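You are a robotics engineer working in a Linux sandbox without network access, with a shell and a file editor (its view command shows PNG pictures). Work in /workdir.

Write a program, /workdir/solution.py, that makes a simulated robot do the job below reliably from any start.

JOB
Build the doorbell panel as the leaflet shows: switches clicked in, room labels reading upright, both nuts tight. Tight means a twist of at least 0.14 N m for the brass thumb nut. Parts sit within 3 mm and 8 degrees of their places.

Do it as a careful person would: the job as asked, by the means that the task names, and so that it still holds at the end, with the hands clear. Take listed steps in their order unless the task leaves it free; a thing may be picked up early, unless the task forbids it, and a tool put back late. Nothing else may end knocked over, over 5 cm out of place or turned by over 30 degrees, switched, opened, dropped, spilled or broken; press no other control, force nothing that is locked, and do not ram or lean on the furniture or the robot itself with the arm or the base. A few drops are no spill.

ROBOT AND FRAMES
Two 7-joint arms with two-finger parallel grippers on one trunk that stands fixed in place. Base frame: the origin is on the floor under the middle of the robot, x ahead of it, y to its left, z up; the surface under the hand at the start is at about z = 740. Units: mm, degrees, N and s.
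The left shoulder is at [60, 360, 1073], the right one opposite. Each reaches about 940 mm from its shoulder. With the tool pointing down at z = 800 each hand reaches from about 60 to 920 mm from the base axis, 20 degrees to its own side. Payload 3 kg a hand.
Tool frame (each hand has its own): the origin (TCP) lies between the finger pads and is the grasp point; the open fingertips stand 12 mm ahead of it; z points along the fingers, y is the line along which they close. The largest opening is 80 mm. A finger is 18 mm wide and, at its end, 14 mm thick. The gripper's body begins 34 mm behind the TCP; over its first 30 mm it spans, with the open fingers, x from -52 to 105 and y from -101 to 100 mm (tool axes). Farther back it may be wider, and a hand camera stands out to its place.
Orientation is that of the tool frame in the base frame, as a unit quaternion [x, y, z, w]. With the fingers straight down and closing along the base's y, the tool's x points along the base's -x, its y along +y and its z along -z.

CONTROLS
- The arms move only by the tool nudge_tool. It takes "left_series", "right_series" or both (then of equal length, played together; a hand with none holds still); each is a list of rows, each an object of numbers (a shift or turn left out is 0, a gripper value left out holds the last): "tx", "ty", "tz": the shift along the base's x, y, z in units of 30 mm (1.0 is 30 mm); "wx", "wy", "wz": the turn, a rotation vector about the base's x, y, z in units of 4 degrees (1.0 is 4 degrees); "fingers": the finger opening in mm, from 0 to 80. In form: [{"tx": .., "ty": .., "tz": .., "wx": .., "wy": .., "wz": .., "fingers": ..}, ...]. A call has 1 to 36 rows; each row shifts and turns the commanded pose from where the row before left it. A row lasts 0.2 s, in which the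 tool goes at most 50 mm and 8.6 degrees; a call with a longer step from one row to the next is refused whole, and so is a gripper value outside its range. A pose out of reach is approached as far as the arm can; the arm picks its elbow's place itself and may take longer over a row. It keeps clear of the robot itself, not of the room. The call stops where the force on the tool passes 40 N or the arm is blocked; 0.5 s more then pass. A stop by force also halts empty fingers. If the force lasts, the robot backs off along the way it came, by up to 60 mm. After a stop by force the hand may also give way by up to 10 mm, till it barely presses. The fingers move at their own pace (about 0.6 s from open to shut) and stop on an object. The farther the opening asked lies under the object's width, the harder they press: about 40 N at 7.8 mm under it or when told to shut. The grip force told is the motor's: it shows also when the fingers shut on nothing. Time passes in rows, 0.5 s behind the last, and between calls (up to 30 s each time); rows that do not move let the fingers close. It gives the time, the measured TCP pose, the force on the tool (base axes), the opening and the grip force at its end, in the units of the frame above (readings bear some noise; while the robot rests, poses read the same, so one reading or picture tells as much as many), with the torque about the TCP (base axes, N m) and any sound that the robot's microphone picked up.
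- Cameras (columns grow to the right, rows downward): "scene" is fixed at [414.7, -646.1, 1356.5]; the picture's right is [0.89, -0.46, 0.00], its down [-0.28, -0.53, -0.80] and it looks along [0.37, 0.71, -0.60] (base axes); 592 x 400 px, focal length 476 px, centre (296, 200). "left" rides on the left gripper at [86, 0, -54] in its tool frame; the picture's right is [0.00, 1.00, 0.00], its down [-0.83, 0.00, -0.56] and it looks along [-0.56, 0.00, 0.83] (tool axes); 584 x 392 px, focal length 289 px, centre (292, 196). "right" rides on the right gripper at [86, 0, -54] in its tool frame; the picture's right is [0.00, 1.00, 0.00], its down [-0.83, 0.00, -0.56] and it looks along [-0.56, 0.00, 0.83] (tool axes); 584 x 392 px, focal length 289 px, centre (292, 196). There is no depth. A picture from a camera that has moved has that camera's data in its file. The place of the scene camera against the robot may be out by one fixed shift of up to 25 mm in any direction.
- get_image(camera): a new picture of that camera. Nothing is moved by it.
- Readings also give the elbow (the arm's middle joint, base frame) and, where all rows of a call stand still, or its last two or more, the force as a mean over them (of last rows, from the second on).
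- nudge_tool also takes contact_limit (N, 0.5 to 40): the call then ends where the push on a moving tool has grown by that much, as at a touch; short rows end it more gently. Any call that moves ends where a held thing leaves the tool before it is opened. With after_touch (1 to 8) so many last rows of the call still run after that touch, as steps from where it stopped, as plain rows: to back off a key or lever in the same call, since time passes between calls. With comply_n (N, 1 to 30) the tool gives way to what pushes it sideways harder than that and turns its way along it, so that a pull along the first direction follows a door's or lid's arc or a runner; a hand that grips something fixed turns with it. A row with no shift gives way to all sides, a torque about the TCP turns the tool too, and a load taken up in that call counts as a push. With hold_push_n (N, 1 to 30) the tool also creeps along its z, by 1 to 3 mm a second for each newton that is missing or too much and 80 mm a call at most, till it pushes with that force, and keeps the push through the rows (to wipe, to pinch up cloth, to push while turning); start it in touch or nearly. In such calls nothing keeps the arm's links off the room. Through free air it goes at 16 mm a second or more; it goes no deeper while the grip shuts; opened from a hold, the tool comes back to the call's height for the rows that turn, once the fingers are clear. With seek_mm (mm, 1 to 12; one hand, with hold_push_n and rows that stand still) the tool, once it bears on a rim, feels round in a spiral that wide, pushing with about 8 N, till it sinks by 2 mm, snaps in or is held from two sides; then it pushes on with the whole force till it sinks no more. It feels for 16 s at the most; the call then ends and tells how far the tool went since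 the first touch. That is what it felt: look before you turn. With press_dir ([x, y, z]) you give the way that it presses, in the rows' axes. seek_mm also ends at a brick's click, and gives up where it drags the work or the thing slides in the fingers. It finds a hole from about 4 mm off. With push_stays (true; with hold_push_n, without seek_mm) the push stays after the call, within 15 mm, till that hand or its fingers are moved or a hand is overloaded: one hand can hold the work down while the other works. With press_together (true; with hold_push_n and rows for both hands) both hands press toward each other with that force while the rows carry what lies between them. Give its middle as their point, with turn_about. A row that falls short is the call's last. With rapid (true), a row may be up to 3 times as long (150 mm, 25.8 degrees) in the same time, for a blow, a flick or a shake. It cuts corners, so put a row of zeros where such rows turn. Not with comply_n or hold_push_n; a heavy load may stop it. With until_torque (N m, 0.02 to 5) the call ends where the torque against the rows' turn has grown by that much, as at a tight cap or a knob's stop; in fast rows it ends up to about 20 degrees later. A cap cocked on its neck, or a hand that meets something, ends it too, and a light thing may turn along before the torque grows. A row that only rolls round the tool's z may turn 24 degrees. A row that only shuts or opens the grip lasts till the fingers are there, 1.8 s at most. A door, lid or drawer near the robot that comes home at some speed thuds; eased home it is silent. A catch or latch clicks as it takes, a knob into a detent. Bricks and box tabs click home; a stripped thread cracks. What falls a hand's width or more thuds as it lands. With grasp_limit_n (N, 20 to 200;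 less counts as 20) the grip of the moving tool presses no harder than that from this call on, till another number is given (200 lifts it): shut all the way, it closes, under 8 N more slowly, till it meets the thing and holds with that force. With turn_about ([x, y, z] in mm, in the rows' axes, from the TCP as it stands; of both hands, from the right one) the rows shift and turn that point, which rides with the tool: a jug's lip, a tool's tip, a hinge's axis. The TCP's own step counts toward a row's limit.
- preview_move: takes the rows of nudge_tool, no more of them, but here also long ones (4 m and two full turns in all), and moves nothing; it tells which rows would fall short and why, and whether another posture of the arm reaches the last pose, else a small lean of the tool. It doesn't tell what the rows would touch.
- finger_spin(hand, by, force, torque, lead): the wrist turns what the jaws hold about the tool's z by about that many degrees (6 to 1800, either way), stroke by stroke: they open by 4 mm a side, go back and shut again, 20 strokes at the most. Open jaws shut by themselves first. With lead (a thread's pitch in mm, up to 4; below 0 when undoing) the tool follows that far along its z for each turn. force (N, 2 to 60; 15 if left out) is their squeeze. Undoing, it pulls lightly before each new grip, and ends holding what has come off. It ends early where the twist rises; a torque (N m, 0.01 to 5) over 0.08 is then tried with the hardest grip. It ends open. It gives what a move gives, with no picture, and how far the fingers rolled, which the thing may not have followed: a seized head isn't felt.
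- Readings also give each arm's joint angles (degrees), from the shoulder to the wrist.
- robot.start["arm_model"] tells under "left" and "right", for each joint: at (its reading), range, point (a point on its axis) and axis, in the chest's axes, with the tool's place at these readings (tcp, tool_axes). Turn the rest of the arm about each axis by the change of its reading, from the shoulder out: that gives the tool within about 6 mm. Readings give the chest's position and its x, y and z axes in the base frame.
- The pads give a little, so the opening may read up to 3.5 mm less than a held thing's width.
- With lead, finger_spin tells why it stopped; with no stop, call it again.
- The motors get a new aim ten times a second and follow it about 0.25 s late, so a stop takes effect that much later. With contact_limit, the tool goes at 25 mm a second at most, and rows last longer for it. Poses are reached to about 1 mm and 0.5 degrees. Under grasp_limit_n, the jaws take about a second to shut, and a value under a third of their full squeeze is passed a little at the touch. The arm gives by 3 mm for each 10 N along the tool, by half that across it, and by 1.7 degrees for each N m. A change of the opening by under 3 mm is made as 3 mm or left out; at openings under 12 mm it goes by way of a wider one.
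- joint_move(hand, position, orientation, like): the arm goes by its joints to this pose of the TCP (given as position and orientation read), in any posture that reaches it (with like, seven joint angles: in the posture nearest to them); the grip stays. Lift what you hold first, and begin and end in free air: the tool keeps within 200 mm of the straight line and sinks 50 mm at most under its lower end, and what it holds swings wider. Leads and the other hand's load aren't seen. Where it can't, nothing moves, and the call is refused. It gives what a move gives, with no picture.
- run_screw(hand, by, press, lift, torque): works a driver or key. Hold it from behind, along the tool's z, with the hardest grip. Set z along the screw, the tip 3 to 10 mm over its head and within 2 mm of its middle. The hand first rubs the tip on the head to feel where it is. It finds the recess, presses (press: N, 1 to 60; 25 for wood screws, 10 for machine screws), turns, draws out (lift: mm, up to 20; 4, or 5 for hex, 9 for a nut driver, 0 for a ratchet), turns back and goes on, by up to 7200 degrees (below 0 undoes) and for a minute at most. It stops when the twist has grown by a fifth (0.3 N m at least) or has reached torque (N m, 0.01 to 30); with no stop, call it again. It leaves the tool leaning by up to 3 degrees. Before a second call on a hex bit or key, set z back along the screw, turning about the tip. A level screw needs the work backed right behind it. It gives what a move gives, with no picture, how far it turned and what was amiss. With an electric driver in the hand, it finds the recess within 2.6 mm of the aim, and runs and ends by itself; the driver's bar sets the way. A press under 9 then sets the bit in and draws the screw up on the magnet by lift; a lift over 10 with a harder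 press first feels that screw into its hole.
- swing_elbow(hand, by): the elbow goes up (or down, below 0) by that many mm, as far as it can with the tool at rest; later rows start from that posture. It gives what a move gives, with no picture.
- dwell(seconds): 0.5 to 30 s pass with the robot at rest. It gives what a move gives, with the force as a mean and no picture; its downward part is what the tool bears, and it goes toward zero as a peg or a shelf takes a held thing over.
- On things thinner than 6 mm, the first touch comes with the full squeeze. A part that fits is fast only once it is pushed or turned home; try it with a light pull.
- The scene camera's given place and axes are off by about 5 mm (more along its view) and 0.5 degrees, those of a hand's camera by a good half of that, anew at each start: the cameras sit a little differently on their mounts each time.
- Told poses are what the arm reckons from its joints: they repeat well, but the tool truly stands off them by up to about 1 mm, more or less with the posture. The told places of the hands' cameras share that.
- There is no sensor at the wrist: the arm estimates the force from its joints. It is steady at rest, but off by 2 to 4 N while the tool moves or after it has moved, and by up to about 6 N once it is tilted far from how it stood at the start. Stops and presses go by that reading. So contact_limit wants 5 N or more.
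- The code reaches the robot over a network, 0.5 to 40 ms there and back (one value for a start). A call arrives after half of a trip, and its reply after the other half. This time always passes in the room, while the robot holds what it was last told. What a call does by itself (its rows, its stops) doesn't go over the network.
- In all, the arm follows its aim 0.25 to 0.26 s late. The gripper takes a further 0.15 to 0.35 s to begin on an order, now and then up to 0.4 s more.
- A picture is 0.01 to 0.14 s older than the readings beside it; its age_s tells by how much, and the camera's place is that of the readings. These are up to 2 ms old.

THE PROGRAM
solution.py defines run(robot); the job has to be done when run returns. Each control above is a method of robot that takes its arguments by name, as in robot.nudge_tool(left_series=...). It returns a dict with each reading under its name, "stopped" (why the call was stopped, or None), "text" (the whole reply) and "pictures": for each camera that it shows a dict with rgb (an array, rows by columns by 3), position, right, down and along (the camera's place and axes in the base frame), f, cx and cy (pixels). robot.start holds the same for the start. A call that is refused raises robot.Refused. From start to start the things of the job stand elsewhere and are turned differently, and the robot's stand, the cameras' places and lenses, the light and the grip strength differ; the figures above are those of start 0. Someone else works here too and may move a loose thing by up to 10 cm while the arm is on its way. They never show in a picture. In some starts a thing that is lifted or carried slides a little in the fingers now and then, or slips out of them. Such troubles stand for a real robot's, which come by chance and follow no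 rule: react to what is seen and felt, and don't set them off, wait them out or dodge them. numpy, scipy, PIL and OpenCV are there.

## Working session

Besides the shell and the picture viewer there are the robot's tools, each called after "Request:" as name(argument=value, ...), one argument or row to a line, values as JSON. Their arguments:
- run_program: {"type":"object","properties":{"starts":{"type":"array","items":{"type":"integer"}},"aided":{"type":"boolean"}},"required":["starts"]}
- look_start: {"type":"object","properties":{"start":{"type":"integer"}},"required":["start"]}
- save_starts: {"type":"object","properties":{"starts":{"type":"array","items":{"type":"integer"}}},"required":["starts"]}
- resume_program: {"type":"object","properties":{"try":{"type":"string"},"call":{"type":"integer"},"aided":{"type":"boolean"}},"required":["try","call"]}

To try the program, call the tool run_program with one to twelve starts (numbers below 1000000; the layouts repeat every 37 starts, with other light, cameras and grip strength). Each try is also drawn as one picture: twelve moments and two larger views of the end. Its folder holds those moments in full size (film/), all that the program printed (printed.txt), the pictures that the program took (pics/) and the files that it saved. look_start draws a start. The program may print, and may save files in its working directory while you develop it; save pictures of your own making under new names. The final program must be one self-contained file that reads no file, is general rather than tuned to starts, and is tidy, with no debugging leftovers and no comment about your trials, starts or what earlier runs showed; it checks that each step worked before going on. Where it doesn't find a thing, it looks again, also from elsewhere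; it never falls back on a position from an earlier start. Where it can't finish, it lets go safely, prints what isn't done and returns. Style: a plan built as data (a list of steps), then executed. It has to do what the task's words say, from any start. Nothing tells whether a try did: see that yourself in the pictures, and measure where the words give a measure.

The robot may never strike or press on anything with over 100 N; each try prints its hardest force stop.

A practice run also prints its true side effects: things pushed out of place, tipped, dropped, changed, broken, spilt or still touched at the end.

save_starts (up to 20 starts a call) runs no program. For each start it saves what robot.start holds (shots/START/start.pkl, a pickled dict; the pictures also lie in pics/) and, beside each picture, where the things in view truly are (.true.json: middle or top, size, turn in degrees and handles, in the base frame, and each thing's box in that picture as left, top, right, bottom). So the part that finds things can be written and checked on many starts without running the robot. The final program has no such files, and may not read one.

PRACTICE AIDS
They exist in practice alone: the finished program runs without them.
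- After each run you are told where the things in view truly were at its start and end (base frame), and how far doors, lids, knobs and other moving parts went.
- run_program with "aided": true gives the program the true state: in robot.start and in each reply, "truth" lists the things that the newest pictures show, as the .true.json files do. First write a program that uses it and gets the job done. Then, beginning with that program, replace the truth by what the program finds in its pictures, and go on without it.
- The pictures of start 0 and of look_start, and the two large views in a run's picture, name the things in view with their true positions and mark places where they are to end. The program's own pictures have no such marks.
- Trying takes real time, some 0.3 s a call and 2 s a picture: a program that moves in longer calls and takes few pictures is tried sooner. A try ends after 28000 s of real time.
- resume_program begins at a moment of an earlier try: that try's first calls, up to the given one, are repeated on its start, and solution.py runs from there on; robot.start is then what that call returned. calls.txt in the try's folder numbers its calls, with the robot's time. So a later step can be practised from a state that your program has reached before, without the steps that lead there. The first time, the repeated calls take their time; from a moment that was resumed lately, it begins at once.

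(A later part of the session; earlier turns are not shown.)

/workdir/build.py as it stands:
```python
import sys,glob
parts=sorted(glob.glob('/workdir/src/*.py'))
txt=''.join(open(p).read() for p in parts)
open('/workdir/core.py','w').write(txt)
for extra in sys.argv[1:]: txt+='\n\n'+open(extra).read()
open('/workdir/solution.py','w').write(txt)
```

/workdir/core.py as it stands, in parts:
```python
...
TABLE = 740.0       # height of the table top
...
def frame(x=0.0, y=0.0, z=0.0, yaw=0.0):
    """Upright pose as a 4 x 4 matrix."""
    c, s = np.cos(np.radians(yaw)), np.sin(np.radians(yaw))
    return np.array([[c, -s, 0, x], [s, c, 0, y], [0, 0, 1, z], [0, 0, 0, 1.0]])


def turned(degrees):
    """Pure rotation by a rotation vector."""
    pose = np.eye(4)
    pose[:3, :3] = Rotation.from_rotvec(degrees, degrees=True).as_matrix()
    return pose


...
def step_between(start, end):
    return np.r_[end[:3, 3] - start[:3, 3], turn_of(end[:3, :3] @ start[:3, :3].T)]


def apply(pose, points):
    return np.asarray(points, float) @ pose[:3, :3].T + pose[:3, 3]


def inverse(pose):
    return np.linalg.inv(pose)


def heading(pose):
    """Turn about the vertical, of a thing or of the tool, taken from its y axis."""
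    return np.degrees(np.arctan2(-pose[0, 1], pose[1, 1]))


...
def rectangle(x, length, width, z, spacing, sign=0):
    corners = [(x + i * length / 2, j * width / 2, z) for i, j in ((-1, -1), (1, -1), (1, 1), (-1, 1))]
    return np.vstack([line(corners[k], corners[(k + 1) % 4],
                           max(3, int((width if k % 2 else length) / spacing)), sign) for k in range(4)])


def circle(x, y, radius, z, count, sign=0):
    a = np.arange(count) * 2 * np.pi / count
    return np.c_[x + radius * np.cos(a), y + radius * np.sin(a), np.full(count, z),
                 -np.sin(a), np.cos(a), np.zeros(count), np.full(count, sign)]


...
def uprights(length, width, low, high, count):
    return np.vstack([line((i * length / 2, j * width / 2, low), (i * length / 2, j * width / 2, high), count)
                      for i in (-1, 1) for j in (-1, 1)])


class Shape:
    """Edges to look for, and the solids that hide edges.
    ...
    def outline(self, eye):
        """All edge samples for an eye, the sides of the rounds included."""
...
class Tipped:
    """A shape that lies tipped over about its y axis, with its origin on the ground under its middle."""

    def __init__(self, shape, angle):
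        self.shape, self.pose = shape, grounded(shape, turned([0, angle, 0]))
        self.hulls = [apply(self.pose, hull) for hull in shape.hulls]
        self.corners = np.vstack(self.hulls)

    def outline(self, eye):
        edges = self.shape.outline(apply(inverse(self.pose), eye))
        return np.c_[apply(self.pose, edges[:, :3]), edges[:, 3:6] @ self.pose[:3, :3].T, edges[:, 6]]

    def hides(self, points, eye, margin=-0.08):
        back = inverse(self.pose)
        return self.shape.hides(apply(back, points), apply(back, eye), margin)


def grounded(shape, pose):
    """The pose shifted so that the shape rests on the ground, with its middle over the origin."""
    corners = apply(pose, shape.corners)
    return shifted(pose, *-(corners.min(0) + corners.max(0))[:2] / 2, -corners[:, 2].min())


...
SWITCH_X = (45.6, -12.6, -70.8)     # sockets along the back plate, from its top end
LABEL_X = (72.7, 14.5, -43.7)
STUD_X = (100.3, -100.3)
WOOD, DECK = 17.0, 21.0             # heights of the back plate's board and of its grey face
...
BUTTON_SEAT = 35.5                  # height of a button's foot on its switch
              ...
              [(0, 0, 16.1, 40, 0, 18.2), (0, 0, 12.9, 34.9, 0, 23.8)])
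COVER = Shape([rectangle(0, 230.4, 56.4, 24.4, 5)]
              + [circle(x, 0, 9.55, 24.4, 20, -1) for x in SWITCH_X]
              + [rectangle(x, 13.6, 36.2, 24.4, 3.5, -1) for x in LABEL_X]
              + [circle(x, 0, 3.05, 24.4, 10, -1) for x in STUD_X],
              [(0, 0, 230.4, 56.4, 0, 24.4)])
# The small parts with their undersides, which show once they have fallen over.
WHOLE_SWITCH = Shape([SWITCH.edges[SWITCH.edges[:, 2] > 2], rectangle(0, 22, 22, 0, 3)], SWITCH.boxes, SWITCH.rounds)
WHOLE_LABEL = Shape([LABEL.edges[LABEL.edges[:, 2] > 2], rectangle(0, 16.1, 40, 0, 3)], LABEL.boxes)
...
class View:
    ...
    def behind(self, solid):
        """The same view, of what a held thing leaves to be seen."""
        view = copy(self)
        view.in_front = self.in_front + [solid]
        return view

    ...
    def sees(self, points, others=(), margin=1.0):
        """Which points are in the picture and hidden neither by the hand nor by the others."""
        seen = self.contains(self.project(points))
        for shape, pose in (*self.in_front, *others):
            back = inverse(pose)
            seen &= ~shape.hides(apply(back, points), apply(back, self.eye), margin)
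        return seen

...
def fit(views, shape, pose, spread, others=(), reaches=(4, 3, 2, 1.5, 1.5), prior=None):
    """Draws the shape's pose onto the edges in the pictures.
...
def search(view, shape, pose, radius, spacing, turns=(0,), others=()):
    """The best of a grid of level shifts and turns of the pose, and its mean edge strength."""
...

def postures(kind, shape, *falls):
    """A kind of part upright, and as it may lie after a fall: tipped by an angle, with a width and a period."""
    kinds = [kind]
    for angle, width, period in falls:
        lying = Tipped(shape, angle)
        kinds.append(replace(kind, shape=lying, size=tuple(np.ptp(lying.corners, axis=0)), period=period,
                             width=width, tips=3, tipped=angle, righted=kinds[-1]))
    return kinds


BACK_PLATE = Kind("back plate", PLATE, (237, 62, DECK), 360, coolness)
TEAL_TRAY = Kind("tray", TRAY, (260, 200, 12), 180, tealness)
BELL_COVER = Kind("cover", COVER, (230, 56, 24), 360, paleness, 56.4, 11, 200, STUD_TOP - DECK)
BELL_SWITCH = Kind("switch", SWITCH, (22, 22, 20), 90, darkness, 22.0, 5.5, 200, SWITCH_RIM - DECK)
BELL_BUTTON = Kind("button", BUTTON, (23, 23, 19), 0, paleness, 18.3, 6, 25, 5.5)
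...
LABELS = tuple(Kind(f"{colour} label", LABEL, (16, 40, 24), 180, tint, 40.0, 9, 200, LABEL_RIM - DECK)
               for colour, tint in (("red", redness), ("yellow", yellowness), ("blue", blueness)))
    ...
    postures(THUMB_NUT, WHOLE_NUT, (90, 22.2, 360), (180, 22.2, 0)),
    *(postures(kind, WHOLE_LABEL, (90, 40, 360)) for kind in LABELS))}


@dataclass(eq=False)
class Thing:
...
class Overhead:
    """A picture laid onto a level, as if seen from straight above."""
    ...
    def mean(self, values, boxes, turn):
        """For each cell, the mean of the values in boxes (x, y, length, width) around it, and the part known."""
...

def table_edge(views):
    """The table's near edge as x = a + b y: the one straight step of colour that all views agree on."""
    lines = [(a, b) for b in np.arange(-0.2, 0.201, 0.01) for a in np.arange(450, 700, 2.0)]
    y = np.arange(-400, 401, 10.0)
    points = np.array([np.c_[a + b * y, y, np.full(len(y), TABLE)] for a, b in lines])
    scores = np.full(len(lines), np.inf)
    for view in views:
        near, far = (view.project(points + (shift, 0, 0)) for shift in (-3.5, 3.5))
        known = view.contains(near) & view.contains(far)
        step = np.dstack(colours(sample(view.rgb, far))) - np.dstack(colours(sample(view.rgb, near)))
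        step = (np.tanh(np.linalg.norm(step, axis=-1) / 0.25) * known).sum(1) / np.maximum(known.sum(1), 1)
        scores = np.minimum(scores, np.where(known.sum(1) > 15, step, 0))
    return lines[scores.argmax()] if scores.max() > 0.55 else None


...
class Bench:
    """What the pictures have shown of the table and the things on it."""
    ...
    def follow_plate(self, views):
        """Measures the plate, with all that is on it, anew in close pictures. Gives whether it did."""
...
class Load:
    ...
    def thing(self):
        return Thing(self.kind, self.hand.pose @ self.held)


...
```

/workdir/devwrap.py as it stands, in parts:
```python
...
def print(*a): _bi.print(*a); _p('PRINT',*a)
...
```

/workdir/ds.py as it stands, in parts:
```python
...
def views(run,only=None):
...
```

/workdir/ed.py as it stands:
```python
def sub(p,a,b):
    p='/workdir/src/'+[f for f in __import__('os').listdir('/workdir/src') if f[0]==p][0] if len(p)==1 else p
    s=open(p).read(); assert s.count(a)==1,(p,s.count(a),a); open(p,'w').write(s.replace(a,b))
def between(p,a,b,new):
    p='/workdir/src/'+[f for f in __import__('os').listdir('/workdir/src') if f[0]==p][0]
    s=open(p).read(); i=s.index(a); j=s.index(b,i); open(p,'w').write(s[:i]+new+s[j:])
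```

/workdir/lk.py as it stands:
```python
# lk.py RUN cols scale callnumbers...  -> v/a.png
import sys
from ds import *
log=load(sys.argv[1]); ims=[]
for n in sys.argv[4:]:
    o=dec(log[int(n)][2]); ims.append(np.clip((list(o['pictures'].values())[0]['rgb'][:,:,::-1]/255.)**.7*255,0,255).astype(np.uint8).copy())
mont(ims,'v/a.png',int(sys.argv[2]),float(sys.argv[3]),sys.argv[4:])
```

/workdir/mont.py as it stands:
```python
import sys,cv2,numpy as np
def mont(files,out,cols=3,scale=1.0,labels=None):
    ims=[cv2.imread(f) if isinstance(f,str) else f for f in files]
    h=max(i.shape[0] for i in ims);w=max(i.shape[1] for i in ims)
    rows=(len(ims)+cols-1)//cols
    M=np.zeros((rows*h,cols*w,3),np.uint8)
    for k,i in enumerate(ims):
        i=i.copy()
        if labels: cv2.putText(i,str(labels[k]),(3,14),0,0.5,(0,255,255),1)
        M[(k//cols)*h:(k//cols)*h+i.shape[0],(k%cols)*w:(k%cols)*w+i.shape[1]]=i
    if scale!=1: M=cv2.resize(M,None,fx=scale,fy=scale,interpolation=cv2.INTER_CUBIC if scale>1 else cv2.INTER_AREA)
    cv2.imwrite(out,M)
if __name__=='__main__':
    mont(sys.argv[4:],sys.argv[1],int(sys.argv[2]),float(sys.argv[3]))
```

```bash
cd /workdir && d=$(ls -d runs/* | tail -1); echo $d; grep -v "look" $d/trace.txt | cut -c1-230 | head -100
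```

```text
runs/039_start376
   #1 t2.4 nudge r [480.2, -399.9, 979.8] F[0.9, 0.5, -0.8] w80.0 g0.1  
   #2 t5.0 nudge l [599.6, 470.4, 799.3] F[-0.6, -0.4, 0.3] w60.0 g0.0  
   #3 t6.1 nudge l [600.0, 470.2, 757.0] F[-0.7, 0.2, 0.7] w60.0 g0.1  
   #4 t8.4 nudge l [599.8, 470.3, 752.5] F[-0.2, 0.6, 1.5] w60.0 g0.0 {'contact_limit': 5} stopped in row 9 (left hand): the force on the tool changed by as much as was asked
   #5 t9.9 nudge l [600.0, 470.3, 752.5] F[-0.1, 0.5, 3.9] w60.0 g0.1 {'hold_push_n': 4} 
J left [-8.0, 34.5, -3.0, 124.2, 4.7, 21.4, -14.8] [303.9, 398.9, 1287.1] (600.00 470.30 752.50 -0.00 0.00) [0. 0. 0. 0. 0. 0.]
   #6 t11.0 nudge l [600.2, 470.1, 799.1] F[-0.3, -0.2, 0.4] w60.0 g0.1  
   #7 t12.3 nudge l [600.2, 470.1, 799.1] F[-0.3, -0.1, 0.3] w25.1 g0.1  
   #8 t13.4 nudge l [600.2, 470.1, 756.5] F[-0.6, 0.3, 0.9] w25.1 g0.0  
   #9 t15.5 nudge l [599.9, 470.2, 752.4] F[-0.8, 0.7, 1.8] w25.1 g0.1 {'contact_limit': 5} stopped in row 8 (left hand): the force on the tool changed by as much as was asked
   #10 t17.0 nudge l [600.0, 470.2, 752.4] F[-1.6, 0.5, 4.4] w25.1 g0.0 {'hold_push_n': 4} 
J left [-8.1, 34.5, -2.9, 124.3, 4.6, 21.4, -14.8] [303.9, 399.0, 1286.8] (600.00 470.20 752.40 -0.00 0.00) [0. 0. 0. 0. 0. 0.]
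   #11 t18.1 nudge l [600.0, 470.0, 799.8] F[-0.1, -0.2, -0.4] w25.1 g0.0  
   #12 t19.0 nudge l [600.0, 470.0, 799.6] F[-0.1, -0.2, -0.4] w25.1 g0.1  
   #13 t21.3 nudge l [520.1, 299.9, 999.8] F[-0.4, 1.2, 0.3] w80.0 g0.0  
   #14 t22.9 nudge r [520.3, -299.6, 999.6] F[1.7, -2.0, -0.5] w80.0 g0.1  
   #15 t26.2 nudge l [479.8, 11.8, 999.4] F[2.9, 2.4, -1.4] w24.9 g0.1  
J left [19.6, 10.7, 0.9, 139.1, 107.6, 79.7, -61.6] [191.0, 311.9, 1368.0] (479.80 11.80 999.40 -26.69 89.84) [ 0.1 -0.6  0.5 -0.1  0.1  0.2]
   #16 t29.5 nudge r [560.2, -80.3, 1000.4] F[3.8, -1.7, 2.0] w80.0 g0.0  
J right [10.6, 18.0, -1.6, 128.4, 97.9, 85.3, -56.6] [234.0, -330.1, 1348.2] (560.20 -80.30 1000.40 -90.04 90.00) [-0.2  0.2 -0.3 -0.  -0.1  0.1]
   #18 t33.1 nudge r [560.1, -11.1, 999.8] F[4.1, -1.3, 1.5] w80.0 g0.0 {'contact_limit': 8} 
J right [15.0, 20.1, 2.7, 125.0, 103.9, 79.3, -56.5] [239.0, -308.0, 1340.8] (560.10 -11.10 999.80 -63.43 89.92) [-0.1  0.1  0.2  0.1 -0.1  0. ]
   #21 t34.5 nudge l [479.6, 110.4, 999.4] F[1.7, 0.4, -1.6] w24.9 g0.1  
J left [11.9, 7.7, -5.5, 143.7, 95.7, 87.4, -61.5] [182.9, 342.1, 1374.9] (479.60 110.40 999.40 -14.16 89.68) [ 0.3 -0.3  0.5 -0.3  0.1  0.2]
   #22 t37.6 nudge l [519.7, 299.9, 999.7] F[-0.8, -0.2, -0.3] w80.0 g0.0  
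J left [3.4, -9.0, 4.0, 140.3, 0.8, 48.5, 6.9] [90.9, 352.0, 1398.2] (519.70 299.90 999.70 0.11 0.23) [ 0.2  0.1  0.2 -0.   0.2 -0.1]
   #23 t40.7 nudge r [520.6, -300.4, 1000.4] F[1.2, 0.8, -0.5] w80.0 g0.2  
J right [8.2, -8.9, -0.8, 140.1, 0.0, 48.6, 7.5] [91.9, -357.1, 1397.8] (520.60 -300.40 1000.40 -0.11 0.26) [-0.5  0.3 -0.3 -0.1  0.2  0.1]
   #24 t41.6 nudge l [519.6, 299.8, 999.9] F[-0.1, -0.2, 0.0] w80.0 g0.1  
   #25 t42.5 nudge r [520.6, -300.2, 1000.3] F[1.3, 0.8, -0.5] w80.0 g0.1  
   #26 t45.1 nudge l [479.6, -0.4, 1027.2] F[0.1, -0.2, -1.1] w25.3 g0.0  
J left [18.5, 3.7, 22.4, 121.1, -1.9, 55.3, 42.2] [142.0, 299.1, 1383.2] (479.60 -0.40 1027.20 0.23 0.23) [ 0.3  0.4 -0.2  0.   0.2 -0.2]
   #27 t48.2 nudge r [560.1, -80.3, 1000.1] F[2.2, -0.6, 1.5] w80.0 g0.0  
J right [13.8, 18.2, -5.0, 128.3, 98.4, 86.4, -56.5] [233.0, -325.0, 1347.0] (560.10 -80.30 1000.10 90.04 90.00) [-0.1  0.3 -0.1 -0.   0.1 -0.1]
   #29 t51.8 nudge r [560.1, -10.9, 999.4] F[3.7, -0.3, 3.3] w80.0 g0.1 {'contact_limit': 8} 
J right [18.0, 20.3, -0.6, 124.9, 104.5, 80.4, -56.4] [237.9, -303.0, 1341.2] (560.10 -10.90 999.40 90.04 90.00) [-0.1 -0.1  0.5 -0.   0.1 -0.1]
   #32 t53.2 nudge l [479.3, 0.4, 1110.3] F[-0.2, 0.3, -0.7] w25.3 g0.0  
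J left [18.3, -0.9, 22.2, 113.7, 0.3, 66.9, 40.6] [118.0, 307.9, 1390.3] (479.30 0.40 1110.30 0.23 0.26) [ 0.6 -0.4 -0.3  0.1  0.2 -0.2]
   #33 t55.9 nudge l [520.1, 300.4, 999.6] F[-1.1, -1.2, -0.2] w80.0 g0.1  
J left [4.0, -9.0, 3.4, 140.3, 0.8, 48.5, 6.8] [91.9, 352.9, 1398.1] (520.10 300.40 999.60 -0.00 0.16) [-0.1 -0.3  0.4  0.1  0.1  0. ]
   #34 t59.2 nudge r [519.9, -300.2, 1000.3] F[0.2, -1.0, 0.3] w80.0 g0.0  
J right [11.1, -8.9, -3.7, 140.1, -0.5, 48.8, 8.0] [92.8, -359.0, 1398.0] (519.90 -300.20 1000.30 -0.23 0.23) [ 0.1  0.2 -0.3 -0.2  0.   0.2]
   #35 t60.1 nudge l [519.8, 300.0, 999.6] F[-0.9, -1.3, -0.3] w80.0 g0.1  
   #36 t61.0 nudge r [520.0, -300.0, 999.9] F[-0.2, -0.9, 0.3] w80.0 g0.1  
   #37 t64.2 nudge r [480.9, -10.8, 999.6] F[2.7, -2.0, 2.4] w25.5 g0.0  
J right [25.0, 10.9, -4.5, 139.2, 108.7, 80.7, -61.4] [189.9, -306.1, 1368.0] (480.90 -10.80 999.60 -166.09 89.68) [-0.8 -0.2  0.4 -0.3 -0.1  0.2]
   #38 t67.3 nudge l [559.1, 80.3, 1000.2] F[2.0, 3.2, -2.0] w80.0 g0.0  
J left [7.4, 17.9, 1.8, 128.5, 97.3, 84.4, -56.9] [234.2, 334.9, 1348.0] (559.10 80.30 1000.20 -45.00 89.84) [ 0.8 -0.3 -0.2 -0.1  0.1  0. ]
   #40 t70.8 nudge l [559.5, 10.7, 999.7] F[1.3, 2.7, -2.1] w80.0 g0.0 {'contact_limit': 8} 
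J left [11.9, 20.2, 6.0, 125.1, 103.3, 78.3, -56.8] [240.1, 313.0, 1341.2] (559.50 10.70 999.70 -45.00 89.84) [ 0.4  0.3  0.3 -0.1  0.1  0. ]
   #43 t72.2 nudge r [480.4, -109.4, 1000.2] F[2.2, 0.2, 1.8] w25.5 g0.1  
J right [17.2, 8.0, -10.8, 143.6, 96.5, 88.4, -61.4] [183.1, -338.0, 1375.1] (480.40 -109.40 1000.20 -153.39 89.84) [-0.3 -0.5 -0.2 -0.1 -0.1 -0.1]
   #44 t75.6 nudge r [521.0, -299.7, 1000.0] F[1.1, 0.3, -0.2] w80.0 g0.1  
J right [8.3, -8.8, -0.9, 140.1, 0.1, 48.5, 7.5] [93.1, -357.1, 1398.0] (521.00 -299.70 1000.00 -0.11 0.32) [-0.9 -0.3  0.  -0.2  0.2  0.1]
   #45 t78.7 nudge l [520.3, 300.4, 1000.0] F[0.0, -0.2, -0.1] w80.0 g0.0  
J left [5.1, -8.9, 2.2, 140.2, 0.8, 48.7, 6.7] [92.1, 353.9, 1398.0] (520.30 300.40 1000.00 -0.00 0.23) [-0.3 -0.3  0.   0.2  0.   0. ]
   #46 t79.6 nudge l [520.2, 300.6, 1000.0] F[0.0, -0.1, 0.0] w80.0 g0.2  
   #47 t80.5 nudge r [520.9, -299.6, 1000.1] F[0.9, -1.2, -0.1] w80.0 g0.1  
   #48 t83.2 nudge r [479.6, 0.7, 1026.4] F[-0.4, 0.0, 0.9] w25.5 g0.0  
J right [23.2, 3.8, 17.7, 120.9, -1.2, 55.6, 41.6] [142.0, -298.0, 1382.9] (479.60 0.70 1026.40 -0.11 0.26) [ 0.3 -0.6  0.5 -0.1 -0.2  0.1]
   #49 t86.3 nudge l [559.2, 80.6, 999.8] F[1.5, 2.6, -0.3] w80.0 g0.1  
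J left [11.5, 18.1, -2.6, 128.4, 98.0, 85.8, -56.7] [233.8, 328.0, 1347.9] (559.20 80.60 999.80 153.39 89.84) [ 0.7 -0.5  0.2  0.1 -0.1  0.1]
   #51 t89.9 nudge l [559.1, 10.8, 999.5] F[2.0, 2.7, -1.5] w80.0 g0.1 {'contact_limit': 8} 
J left [15.8, 20.2, 1.7, 125.1, 104.0, 79.8, -56.5] [239.0, 306.9, 1340.8] (559.10 10.80 999.50 89.88 90.00) [ 0.8  0.2  0.4  0.  -0.1  0.2]
   #54 t91.3 nudge r [479.9, 0.2, 1109.4] F[1.1, 0.4, -0.8] w25.5 g0.1  
J right [22.9, -0.5, 17.6, 113.3, 0.4, 67.3, 40.5] [119.9, -308.0, 1390.0] (479.90 0.20 1109.40 -0.11 0.26) [ 0.1 -0.2  0.5 -0.1 -0.2  0.1]
   #55 t94.0 nudge r [519.8, -300.0, 999.4] F[1.4, 0.3, 0.5] w79.4 g0.0  
J right [12.9, -8.9, -5.4, 140.2, -1.2, 48.6, 8.3] [92.9, -360.1, 1397.9] (519.80 -300.00 999.40 -0.00 0.00) [0.2 0.  0.5 0.  0.  0. ]
   #56 t97.4 nudge l [519.0, 300.6, 1000.4] F[-1.1, -0.4, -0.2] w80.0 g0.2  
J left [8.7, -9.2, -1.4, 140.4, -0.2, 48.5, 7.5] [91.0, 357.0, 1397.8] (519.00 300.60 1000.40 0.11 0.26) [ 0.9 -0.5 -0.4  0.1  0.2 -0.1]
   #57 t98.3 nudge l [519.0, 300.2, 1000.3] F[-1.1, -0.3, -0.3] w80.0 g0.0  
   #58 t99.2 nudge r [519.8, -299.8, 999.6] F[1.9, -0.8, 0.5] w79.4 g0.0  
   #59 t102.3 nudge l [519.0, 10.9, 960.6] F[1.9, 2.1, -2.0] w25.3 g0.1  
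J left [19.1, 20.8, -0.4, 131.3, 107.0, 81.5, -63.4] [239.0, 299.0, 1338.9] (519.00 10.90 960.60 -153.31 89.84) [ 0.9  0.1 -0.5  0.1  0.1 -0.2]
   #60 t105.7 nudge r [600.9, -79.8, 959.9] F[3.5, -1.5, 3.6] w79.4 g0.0  
J right [9.6, 28.2, -1.2, 119.0, 97.4, 85.9, -57.7] [278.9, -325.1, 1311.9] (600.90 -79.80 959.90 90.08 90.00) [-0.8 -0.2  0.1 -0.   0.3 -0.1]
   #62 t109.2 nudge r [600.6, -10.1, 959.8] F[3.1, -3.1, 3.7] w79.4 g0.0 {'contact_limit': 8} 
J right [13.6, 30.2, 2.8, 115.7, 102.6, 80.1, -57.0] [283.2, -302.0, 1305.0] (600.60 -10.10 959.80 -108.39 89.92) [-0.5 -0.8  0.2 -0.1 -0.2 -0.1]
   #65 t110.7 nudge l [519.0, 109.3, 960.3] F[2.0, 1.5, -2.1] w25.3 g0.1  
J left [11.7, 18.5, -5.9, 135.3, 96.2, 89.0, -63.7] [236.0, 331.9, 1347.1] (519.00 109.30 960.30 0.00 90.00) [ 0.9  0.6 -0.3  0.   0.   0. ]
   #66 t113.8 nudge l [519.6, 299.7, 1000.0] F[0.0, -0.4, -0.6] w80.0 g0.0  
J left [9.2, -9.0, -1.7, 140.2, -0.1, 48.7, 7.6] [92.1, 357.0, 1398.1] (519.60 299.70 1000.00 0.11 0.23) [ 0.4  0.3  0.   0.2  0.  -0.1]
   #67 t117.1 nudge r [520.4, -299.5, 1000.0] F[-0.2, 1.2, -0.1] w79.4 g0.1  
J right [12.4, -9.0, -4.9, 140.2, -1.1, 48.6, 8.6] [92.9, -360.0, 1397.9] (520.40 -299.50 1000.00 -0.34 0.23) [-0.4 -0.4  0.   0.   0.2  0.3]
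   #68 t118.0 nudge l [519.3, 299.6, 1000.2] F[0.5, 1.0, -0.8] w80.0 g0.1  
   #69 t118.9 nudge r [520.5, -299.4, 999.9] F[-0.2, 1.1, 0.0] w79.4 g0.0  
   #70 t121.6 nudge l [518.5, -0.8, 987.2] F[-0.2, -0.3, -0.9] w24.7 g0.1  
J left [24.4, 11.6, 14.3, 116.9, -3.6, 51.9, 40.5] [181.0, 283.0, 1366.1] (518.50 -0.80 987.20 -0.11 0.00) [ 1.3  0.7 -0.2  0.   0.   0.1]
   #71 t124.9 nudge r [599.4, -80.0, 960.0] F[2.9, -0.5, 2.5] w79.4 g0.1  
J right [12.3, 27.9, -4.2, 119.6, 98.5, 86.8, -57.6] [276.9, -318.7, 1313.8] (599.40 -80.00 960.00 26.44 89.84) [0.5 0.  0.  0.1 0.1 0.2]
   #73 t128.5 nudge r [599.1, -10.5, 959.7] F[3.8, -2.3, 2.7] w79.4 g0.1 {'contact_limit': 8} 
J right [16.3, 29.7, -0.1, 116.3, 103.7, 80.8, -57.2] [279.0, -296.1, 1306.8] (599.10 -10.50 959.70 26.44 89.84) [ 0.8 -0.4  0.3  0.1  0.1  0.2]
   #76 t129.9 nudge l [519.2, -0.3, 1070.6] F[-0.3, -0.5, -1.5] w24.7 g0.0  
J left [24.0, 6.4, 14.6, 110.8, -1.7, 63.0, 39.2] [155.9, 294.0, 1378.1] (519.20 -0.30 1070.60 -0.11 0.11) [ 0.7  0.3 -0.5  0.1 -0.   0.1]
   #77 t132.4 nudge l [519.1, 299.3, 1000.7] F[-1.4, -1.0, -0.7] w79.6 g0.1  
J left [8.8, -9.0, -1.3, 140.2, -0.1, 48.9, 7.5] [92.1, 357.1, 1397.9] (519.10 299.30 1000.70 -0.11 0.11) [ 0.8  0.6 -0.6  0.1 -0.   0.1]
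   #78 t135.5 nudge r [518.8, -299.5, 999.5] F[0.2, 0.2, 0.3] w79.4 g0.0  
J right [15.2, -9.0, -7.6, 140.2, -1.6, 48.9, 8.8] [92.8, -362.1, 1398.1] (518.80 -299.50 999.50 -0.11 0.16) [ 1.1 -0.4  0.4  0.1 -0.1  0.1]
   #79 t136.5 nudge l [519.2, 299.0, 1000.6] F[-1.4, 0.1, -0.1] w79.6 g0.1  
   #80 t137.4 nudge r [518.9, -299.3, 999.5] F[0.1, 0.2, 0.3] w79.4 g0.0  
```

```bash
cd /workdir && python3 lk.py 039_start376 3 1 19 20 31 41 42 53
```

```text
(no output)
```

View /workdir/v/a.png

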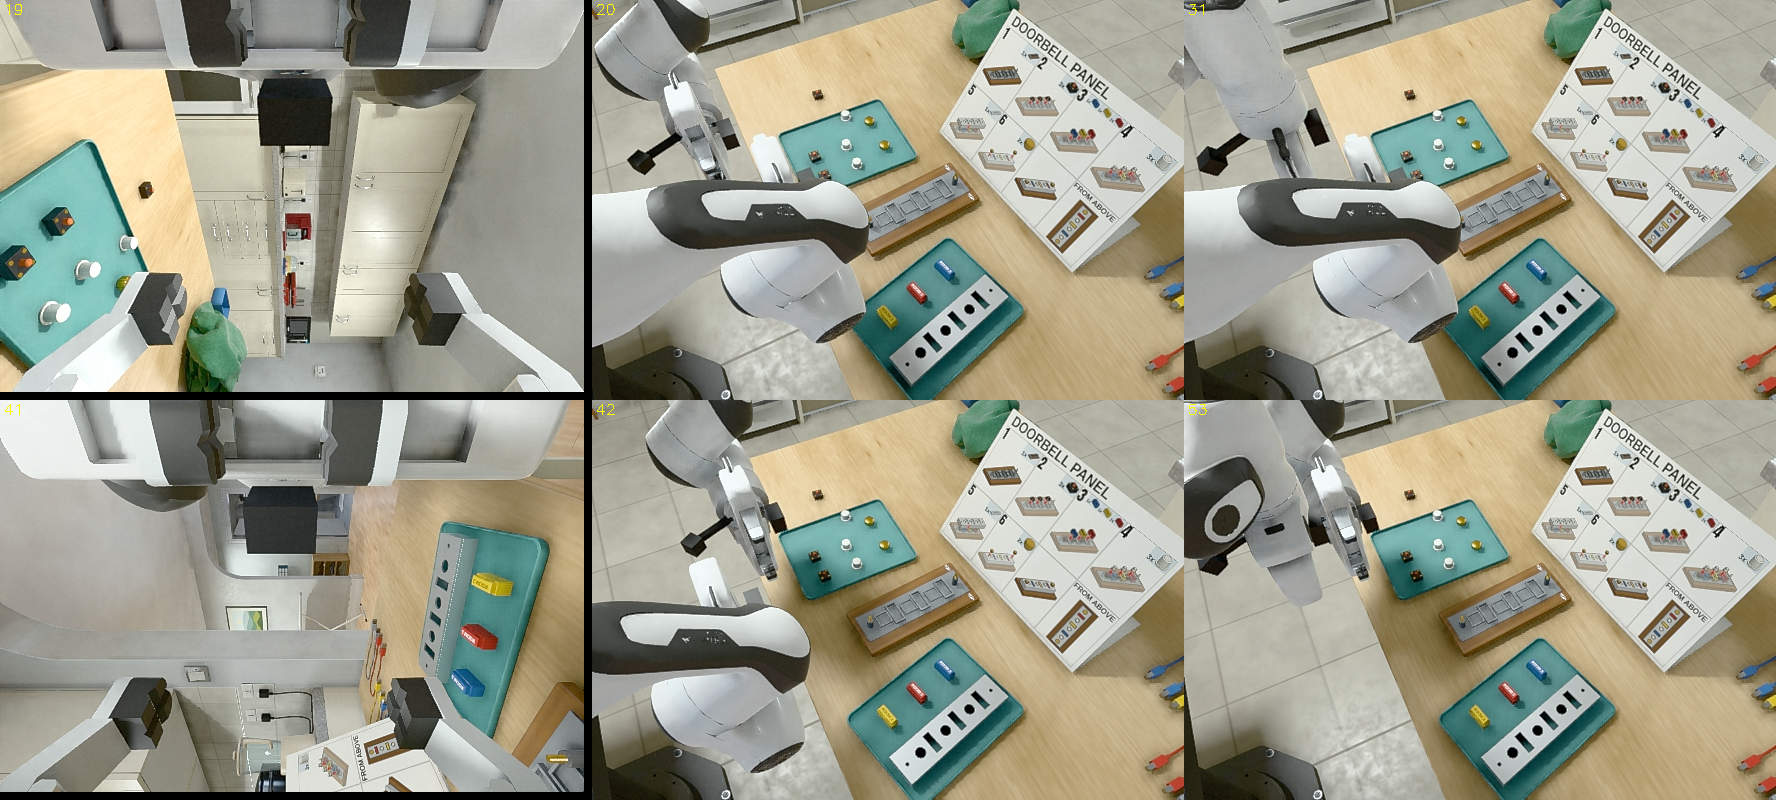

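```bash
cd /workdir && cat > t36.py <<'EOF'
from ds import *
import sys,re,os
M=[(BELL_SWITCH,frame(x,0,DECK)) for x in SWITCH_X]+[(k,frame(x,0,DECK)) for k,x in zip(LABELS,LABEL_X)]+[(BELL_BUTTON,frame(x,0,BUTTON_SEAT)) for x in SWITCH_X]
for d in sorted(glob.glob('runs/02[69]_*')):
    L=open(d+'/trace.txt').read().split('\n')
    try:
        a=max(i for i,l in enumerate(L) if l.startswith('> mount cover')); b=next(i for i in range(a,len(L)) if L[i].startswith('< align'))
        k=max(i for i in range(a,b) if L[i].startswith('     inspect_load'))
    except (ValueError,StopIteration): continue
    looks=[int(l.split()[0][1:]) for l in L[a:k] if l.endswith(' look')][-2:]
    c=[float(x) for x in re.search(r'sh\S+ \((.*?)\)',L[k])[1].split()]
    p0=[float(x) for x in re.search(r'plate \((.*?)\)',[l for l in L[:a] if l.startswith('     plate')][-1])[1].split()]
    V=[v for i,s,v,t in views(d[5:],set(looks))]
    held=inverse(V[1].tool)@frame(*c[:4]); W=[v.behind((COVER,v.tool@held)) for v in V]
    def est(vs):
        B=Bench(); B.mounted=M; B.plate=frame(*p0[:4]); ok=B.follow_plate(vs); return B.plate,ok
    both,_=est(W); o=[]
    for vs in([W[0]],[W[1]]):
        p,ok=est(vs); r=inverse(both)@p; o.append(f'{r[0,3]:5.2f} {r[1,3]:5.2f} {r[2,3]:5.2f} {heading(r):5.2f} {int(ok)}')
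    r=inverse(both)@frame(*p0[:4]); 
    e=next(i for i in range(b,len(L)) if 'sits' in L[i]); 
    print(d[5:].ljust(14),' | '.join(o),f'| before {r[0,3]:5.2f} {r[1,3]:5.2f} {heading(r):5.2f}',sum('hold_push' in l for l in L[b:e]), re.findall(r'cov\S+q(\S+)',' '.join(L[a:b]))[-1:])
EOF
python3 t36.py
```

```text
026_start1      0.17  0.42 -0.46  0.04 1 |  0.17 -0.47 -0.21  0.24 1 | before  0.63 -0.99  0.05 0 ['0.91']
026_start15     0.21  0.36 -0.45 -0.11 1 | -0.24 -0.09  0.18  0.30 1 | before  0.44  0.08  0.26 0 ['0.96']
026_start2      0.32  0.47 -0.20 -0.01 1 | -0.11 -0.41 -0.10  0.27 1 | before  0.68 -0.25  0.24 0 ['0.93']
026_start20     0.10  0.20 -0.15  0.03 1 |  0.08 -0.52 -0.37  0.58 1 | before  0.69  0.26  0.48 0 ['0.93']
026_start26    -0.06  0.16 -0.18  0.06 1 |  0.23 -0.19 -0.06 -0.04 1 | before  0.21 -0.12 -0.09 0 ['0.78']
026_start27     0.10  0.09  0.07  0.12 1 | -0.24 -0.65 -0.57 -0.40 1 | before  0.85 -1.65 -0.24 0 ['0.88']
026_start29     0.13  0.26 -0.06  0.09 1 |  0.10 -0.57 -0.49  0.62 1 | before  0.25  0.25  0.21 0 ['0.96']
026_start3      0.12  0.20 -0.15  0.03 1 | -0.61 -0.19  0.27  0.36 1 | before  0.12 -0.39  0.47 0 ['0.95']
026_start5     -0.03  0.05 -0.16 -0.02 1 |  0.95 -0.61 -0.19  0.52 1 | before  1.03  1.12  0.23 4 ['0.94']
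026_start8     -0.21 -0.13 -0.02 -0.37 1 |  0.16  0.03  0.08  0.15 1 | before  0.75  0.41 -0.40 0 ['0.91']
026_start9     -0.05  0.14 -0.08  0.10 1 |  0.41 -0.51 -0.29  0.14 1 | before -0.64 -0.75 -0.14 0 ['0.90']
029_start376    0.08  0.15 -0.48 -0.26 1 |  0.12 -0.12 -0.15  0.12 1 | before  0.91 -0.02 -0.19 0 ['0.96']
029_start380    0.09  0.18  0.02  0.12 1 | -0.13 -0.54 -0.65  0.48 1 | before  0.84  0.22  0.40 0 ['0.96']
029_start381    0.14  0.09 -0.05  0.03 1 | -0.07 -0.07 -0.12 -0.00 1 | before  0.02 -0.20  0.13 0 ['0.91']
029_start382   -0.05 -0.09 -0.00 -0.05 1 |  0.50 -0.17  0.09  0.22 1 | before -0.47 -1.94 -0.18 0 ['0.91']
029_start384    0.19  0.06  0.13  0.12 1 | -0.16 -0.14 -0.31  0.02 1 | before  0.15 -0.55 -0.01 0 ['0.96']
029_start386    0.20  0.18 -0.34 -0.12 1 | -0.09  0.07  0.03  0.08 1 | before  0.48  0.56  0.24 0 ['0.96']
029_start388    0.12  0.24 -0.45 -0.12 1 |  0.04  0.09 -0.88  1.00 1 | before  0.47  0.33  0.99 2 ['0.92']
029_start389   -0.02  0.16 -0.30 -0.01 1 |  0.64 -0.58 -0.07  0.13 1 | before  0.09 -0.33  0.09 0 ['0.95']
029_start391    0.13  0.37 -0.30  0.12 1 |  0.29 -0.58 -0.32  0.22 1 | before  0.17  0.30  0.08 0 ['0.94']
029_start393    0.04  0.29 -0.31  0.04 1 |  0.46 -1.03 -0.52  0.40 1 | before  0.85  0.38 -0.11 0 ['0.80']
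029_start395    0.10  0.09 -0.43 -0.05 1 | -0.13  0.23  0.44 -0.08 1 | before -0.03 -0.36 -0.17 0 ['0.96']
```

```bash
cd /workdir && cat > e2.py <<'EOF'
from ed import *
# geometry
sub('a','''    """A shape that lies tipped over about its y axis, with its origin on the ground under its middle."""

    def __init__(self, shape, angle):
        self.shape, self.pose = shape, grounded(shape, turned([0, angle, 0]))
''','''    """A shape that lies tipped over by a rotation vector, with its origin on the ground under its middle."""

    def __init__(self, shape, degrees):
        self.shape, self.pose = shape, grounded(shape, turned(degrees))
''')
between('a','COVER = Shape(','WHOLE_SWITCH =','''COVER_HOLES = np.vstack([circle(x, 0, 9.55, 24.4, 20, -1) for x in SWITCH_X]
                        + [rectangle(x, 13.6, 36.2, 24.4, 3.5, -1) for x in LABEL_X]
                        + [circle(x, 0, 3.05, 24.4, 10, -1) for x in STUD_X])
COVER = Shape([rectangle(0, 230.4, 56.4, 24.4, 5), COVER_HOLES], [(0, 0, 230.4, 56.4, 0, 24.4)])

# The parts with their undersides, which show once they have fallen over.
WHOLE_COVER = Shape([COVER.edges, COVER_HOLES * (1, 1, 22 / 24.4, 1, 1, 1, 0), rectangle(0, 230.4, 56.4, 0, 6),
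                     uprights(230.4, 56.4, 0, 24.4, 4)],
                    [(0, 0, 230.4, 56.4, 22, 24.4)] + [(s * 114.2, 0, 2, 56.4, 0, 24.4) for s in (-1, 1)]
                    + [(0, s * 27.2, 230.4, 2, 0, 24.4) for s in (-1, 1)])
''')
# seeing
between('c','def postures(','BACK_PLATE =','''def fallen(kind, shape, degrees, **changes):
    """A kind of part as it lies tipped over by a rotation vector."""
    lying = Tipped(shape, degrees)
    return replace(kind, shape=lying, size=tuple(np.ptp(lying.corners, axis=0)), tipped=sum(degrees), **changes)


def postures(kind, shape, *falls):
    """A small part upright, and as it may lie after a fall: tipped by an angle, with a width and a period."""
    kinds = [kind]
    for angle, width, period in falls:
        kinds.append(fallen(kind, shape, (0, angle, 0), period=period, width=width, tips=3, righted=kinds[-1]))
    return kinds


''')
sub('c','''    *(postures(kind, WHOLE_LABEL, (90, 40, 360)) for kind in LABELS))}
''','''    *(postures(kind, WHOLE_LABEL, (90, 40, 360)) for kind in LABELS))}
FALLEN_COVERS = [fallen(BELL_COVER, WHOLE_COVER, (angle, 0, 0), name="fallen cover") for angle in (0, 90, 180, 270)]
''')
sub('c','''def table_edge(views):''','''def cover_guesses(view, feet):
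    """The likeliest ways in which the cover may lie in a picture: on any side, leaning, at about these heights."""
    guesses = []
    for foot in feet:
        patches = Overhead(view, foot + BELL_COVER.size[2], 4.0).patches(BELL_COVER, 3)
        for middle, kind, turn, roll in product(patches, FALLEN_COVERS, (0, 180), range(-30, 46, 15)):
            pose = frame(*middle[:2, 3], foot, heading(middle) + turn) @ grounded(kind.shape, turned([roll, 0, 0]))
            guesses.append(Thing(kind, *search(view, kind.shape, pose, 20, 4, (-4, 0, 4))))
    return sorted(guesses, key=lambda guess: -guess.quality)[:12 * len(feet)]


def fit_freely(views, thing):
    """The best fit of a large thing that may lean any way, judged by all pictures that show enough of it."""
    shape = thing.kind.shape
    pose, share = fit(views, shape, thing.pose, (20, 20, 20, 20, 10, 10), (), (8, 6, 4, 3, 2, 1.5, 1.5))
    strengths = [search(view, shape, pose, 0, 1.0)[1] for view in views
                 if view.sees(apply(pose, shape.outline(view.eye)[:, :3])).mean() > 0.4]
    return Thing(thing.kind, pose, share * min(strengths, default=0.0))


def table_edge(views):''')
EOF
PYTHONPATH=/workdir python3 e2.py; python3 build.py; cat > t37.py <<'EOF'
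from ds import *
import sys,time,pickle
D={r:views(f'0{r}_start376')[-5:] for r in range(30,35)}
D[29]=views('029_start35',{207,209,211,214,221})
def show(t): q=t.pose@t.kind.shape.pose; return f'{t.quality:.2f} {np.round(apply(q,[0,0,12.2]))} y{heading(q):.0f} t{np.degrees(np.arccos(q[2,2])):.0f} k{t.kind.tipped}'
def top(o):
    o=sorted(o,key=lambda t:-t.quality); f=lambda t:t.pose@t.kind.shape.pose
    return ' | '.join(show(t) for t in o[:1]+[x for x in o if np.abs(step_between(f(x),f(o[0]))).max()>5][:2])
for r,V in D.items():
    c=[x for x in V[0][3] if x['name']=='bell cover']; print(r,(c[0]['centre'],c[0]['yaw']+90,c[0]['tilt']))
    t0=time.time(); ov=[x[2] for x in (V[-2:] if r!=29 else V[2:4])]; cl=[x[2] for x in (V[1:3] if r!=29 else V[:2])]
    G=[fit_freely(ov,g) for v in ov for g in cover_guesses(v,(TABLE,TABLE+25,TABLE+50))]
    print('   ',top(G),f'{time.time()-t0:.0f}s'); print('   ',top([fit_freely(cl,g) for g in G]))
EOF
python3 t37.py
```

```text
30 ([654.0, -165.0, 762.0], 185.0, 167)
    0.89 [ 653. -165.  764.] y-175 t166 k180 | 0.52 [ 653. -165.  764.] y5 t167 k180 | 0.46 [ 653. -164.  765.] y4 t172 k180 24s
    0.95 [ 654. -165.  762.] y-175 t167 k180 | 0.51 [ 712. -160.  764.] y-175 t167 k180 | 0.51 [ 712. -160.  764.] y-175 t167 k180
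31 ([659.0, -158.0, 761.0], 188.0, 167)
    0.83 [ 658. -158.  763.] y-172 t166 k180 | 0.47 [ 658. -158.  763.] y8 t167 k180 | 0.46 [ 687. -154.  764.] y8 t166 k180 26s
    0.92 [ 659. -158.  761.] y-172 t166 k180 | 0.45 [ 660. -158.  758.] y-172 t153 k90 | 0.45 [ 688. -154.  762.] y8 t167 k180
32 ([653.0, -119.0, 762.0], 5.0, 24)
    0.80 [ 652. -120.  764.] y5 t24 k0 | 0.45 [ 652. -120.  764.] y-175 t24 k0 | 0.43 [ 681. -117.  764.] y-175 t24 k0 29s
    0.73 [ 653. -119.  762.] y5 t24 k0 | 0.36 [ 681. -117.  762.] y-175 t24 k0 | 0.35 [ 653. -121.  762.] y5 t15 k0
33 ([653.0, -129.0, 758.0], 5.0, 13)
    0.74 [ 653. -129.  760.] y5 t13 k0 | 0.45 [ 652. -124.  782.] y-175 t169 k180 | 0.44 [ 654. -126.  779.] y-175 t180 k180 20s
    0.91 [ 653. -129.  758.] y5 t14 k0 | 0.50 [ 653. -123.  779.] y-175 t160 k180 | 0.44 [ 653. -129.  758.] y-175 t14 k0
34 ([655.0, -132.0, 758.0], 7.0, 13)
    0.75 [ 655. -133.  760.] y7 t13 k0 | 0.52 [ 655. -129.  780.] y-173 t177 k180 | 0.52 [ 655. -129.  780.] y-173 t177 k180 19s
    0.91 [ 655. -133.  758.] y7 t13 k0 | 0.54 [ 654. -127.  779.] y-173 t163 k180 | 0.45 [ 655. -133.  758.] y-173 t13 k0
29 ([656.0, -99.0, 760.0], -4.0, 163)
    0.50 [654. -99. 762.] y-5 t163 k180 | 0.42 [ 654. -102.  767.] y-5 t170 k180 | 0.41 [ 654. -101.  767.] y-5 t167 k180 28s
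    0.90 [655. -99. 760.] y-5 t163 k180 | 0.38 [ 684. -101.  760.] y175 t163 k180 | 0.36 [ 713. -104.  760.] y-5 t163 k180
```

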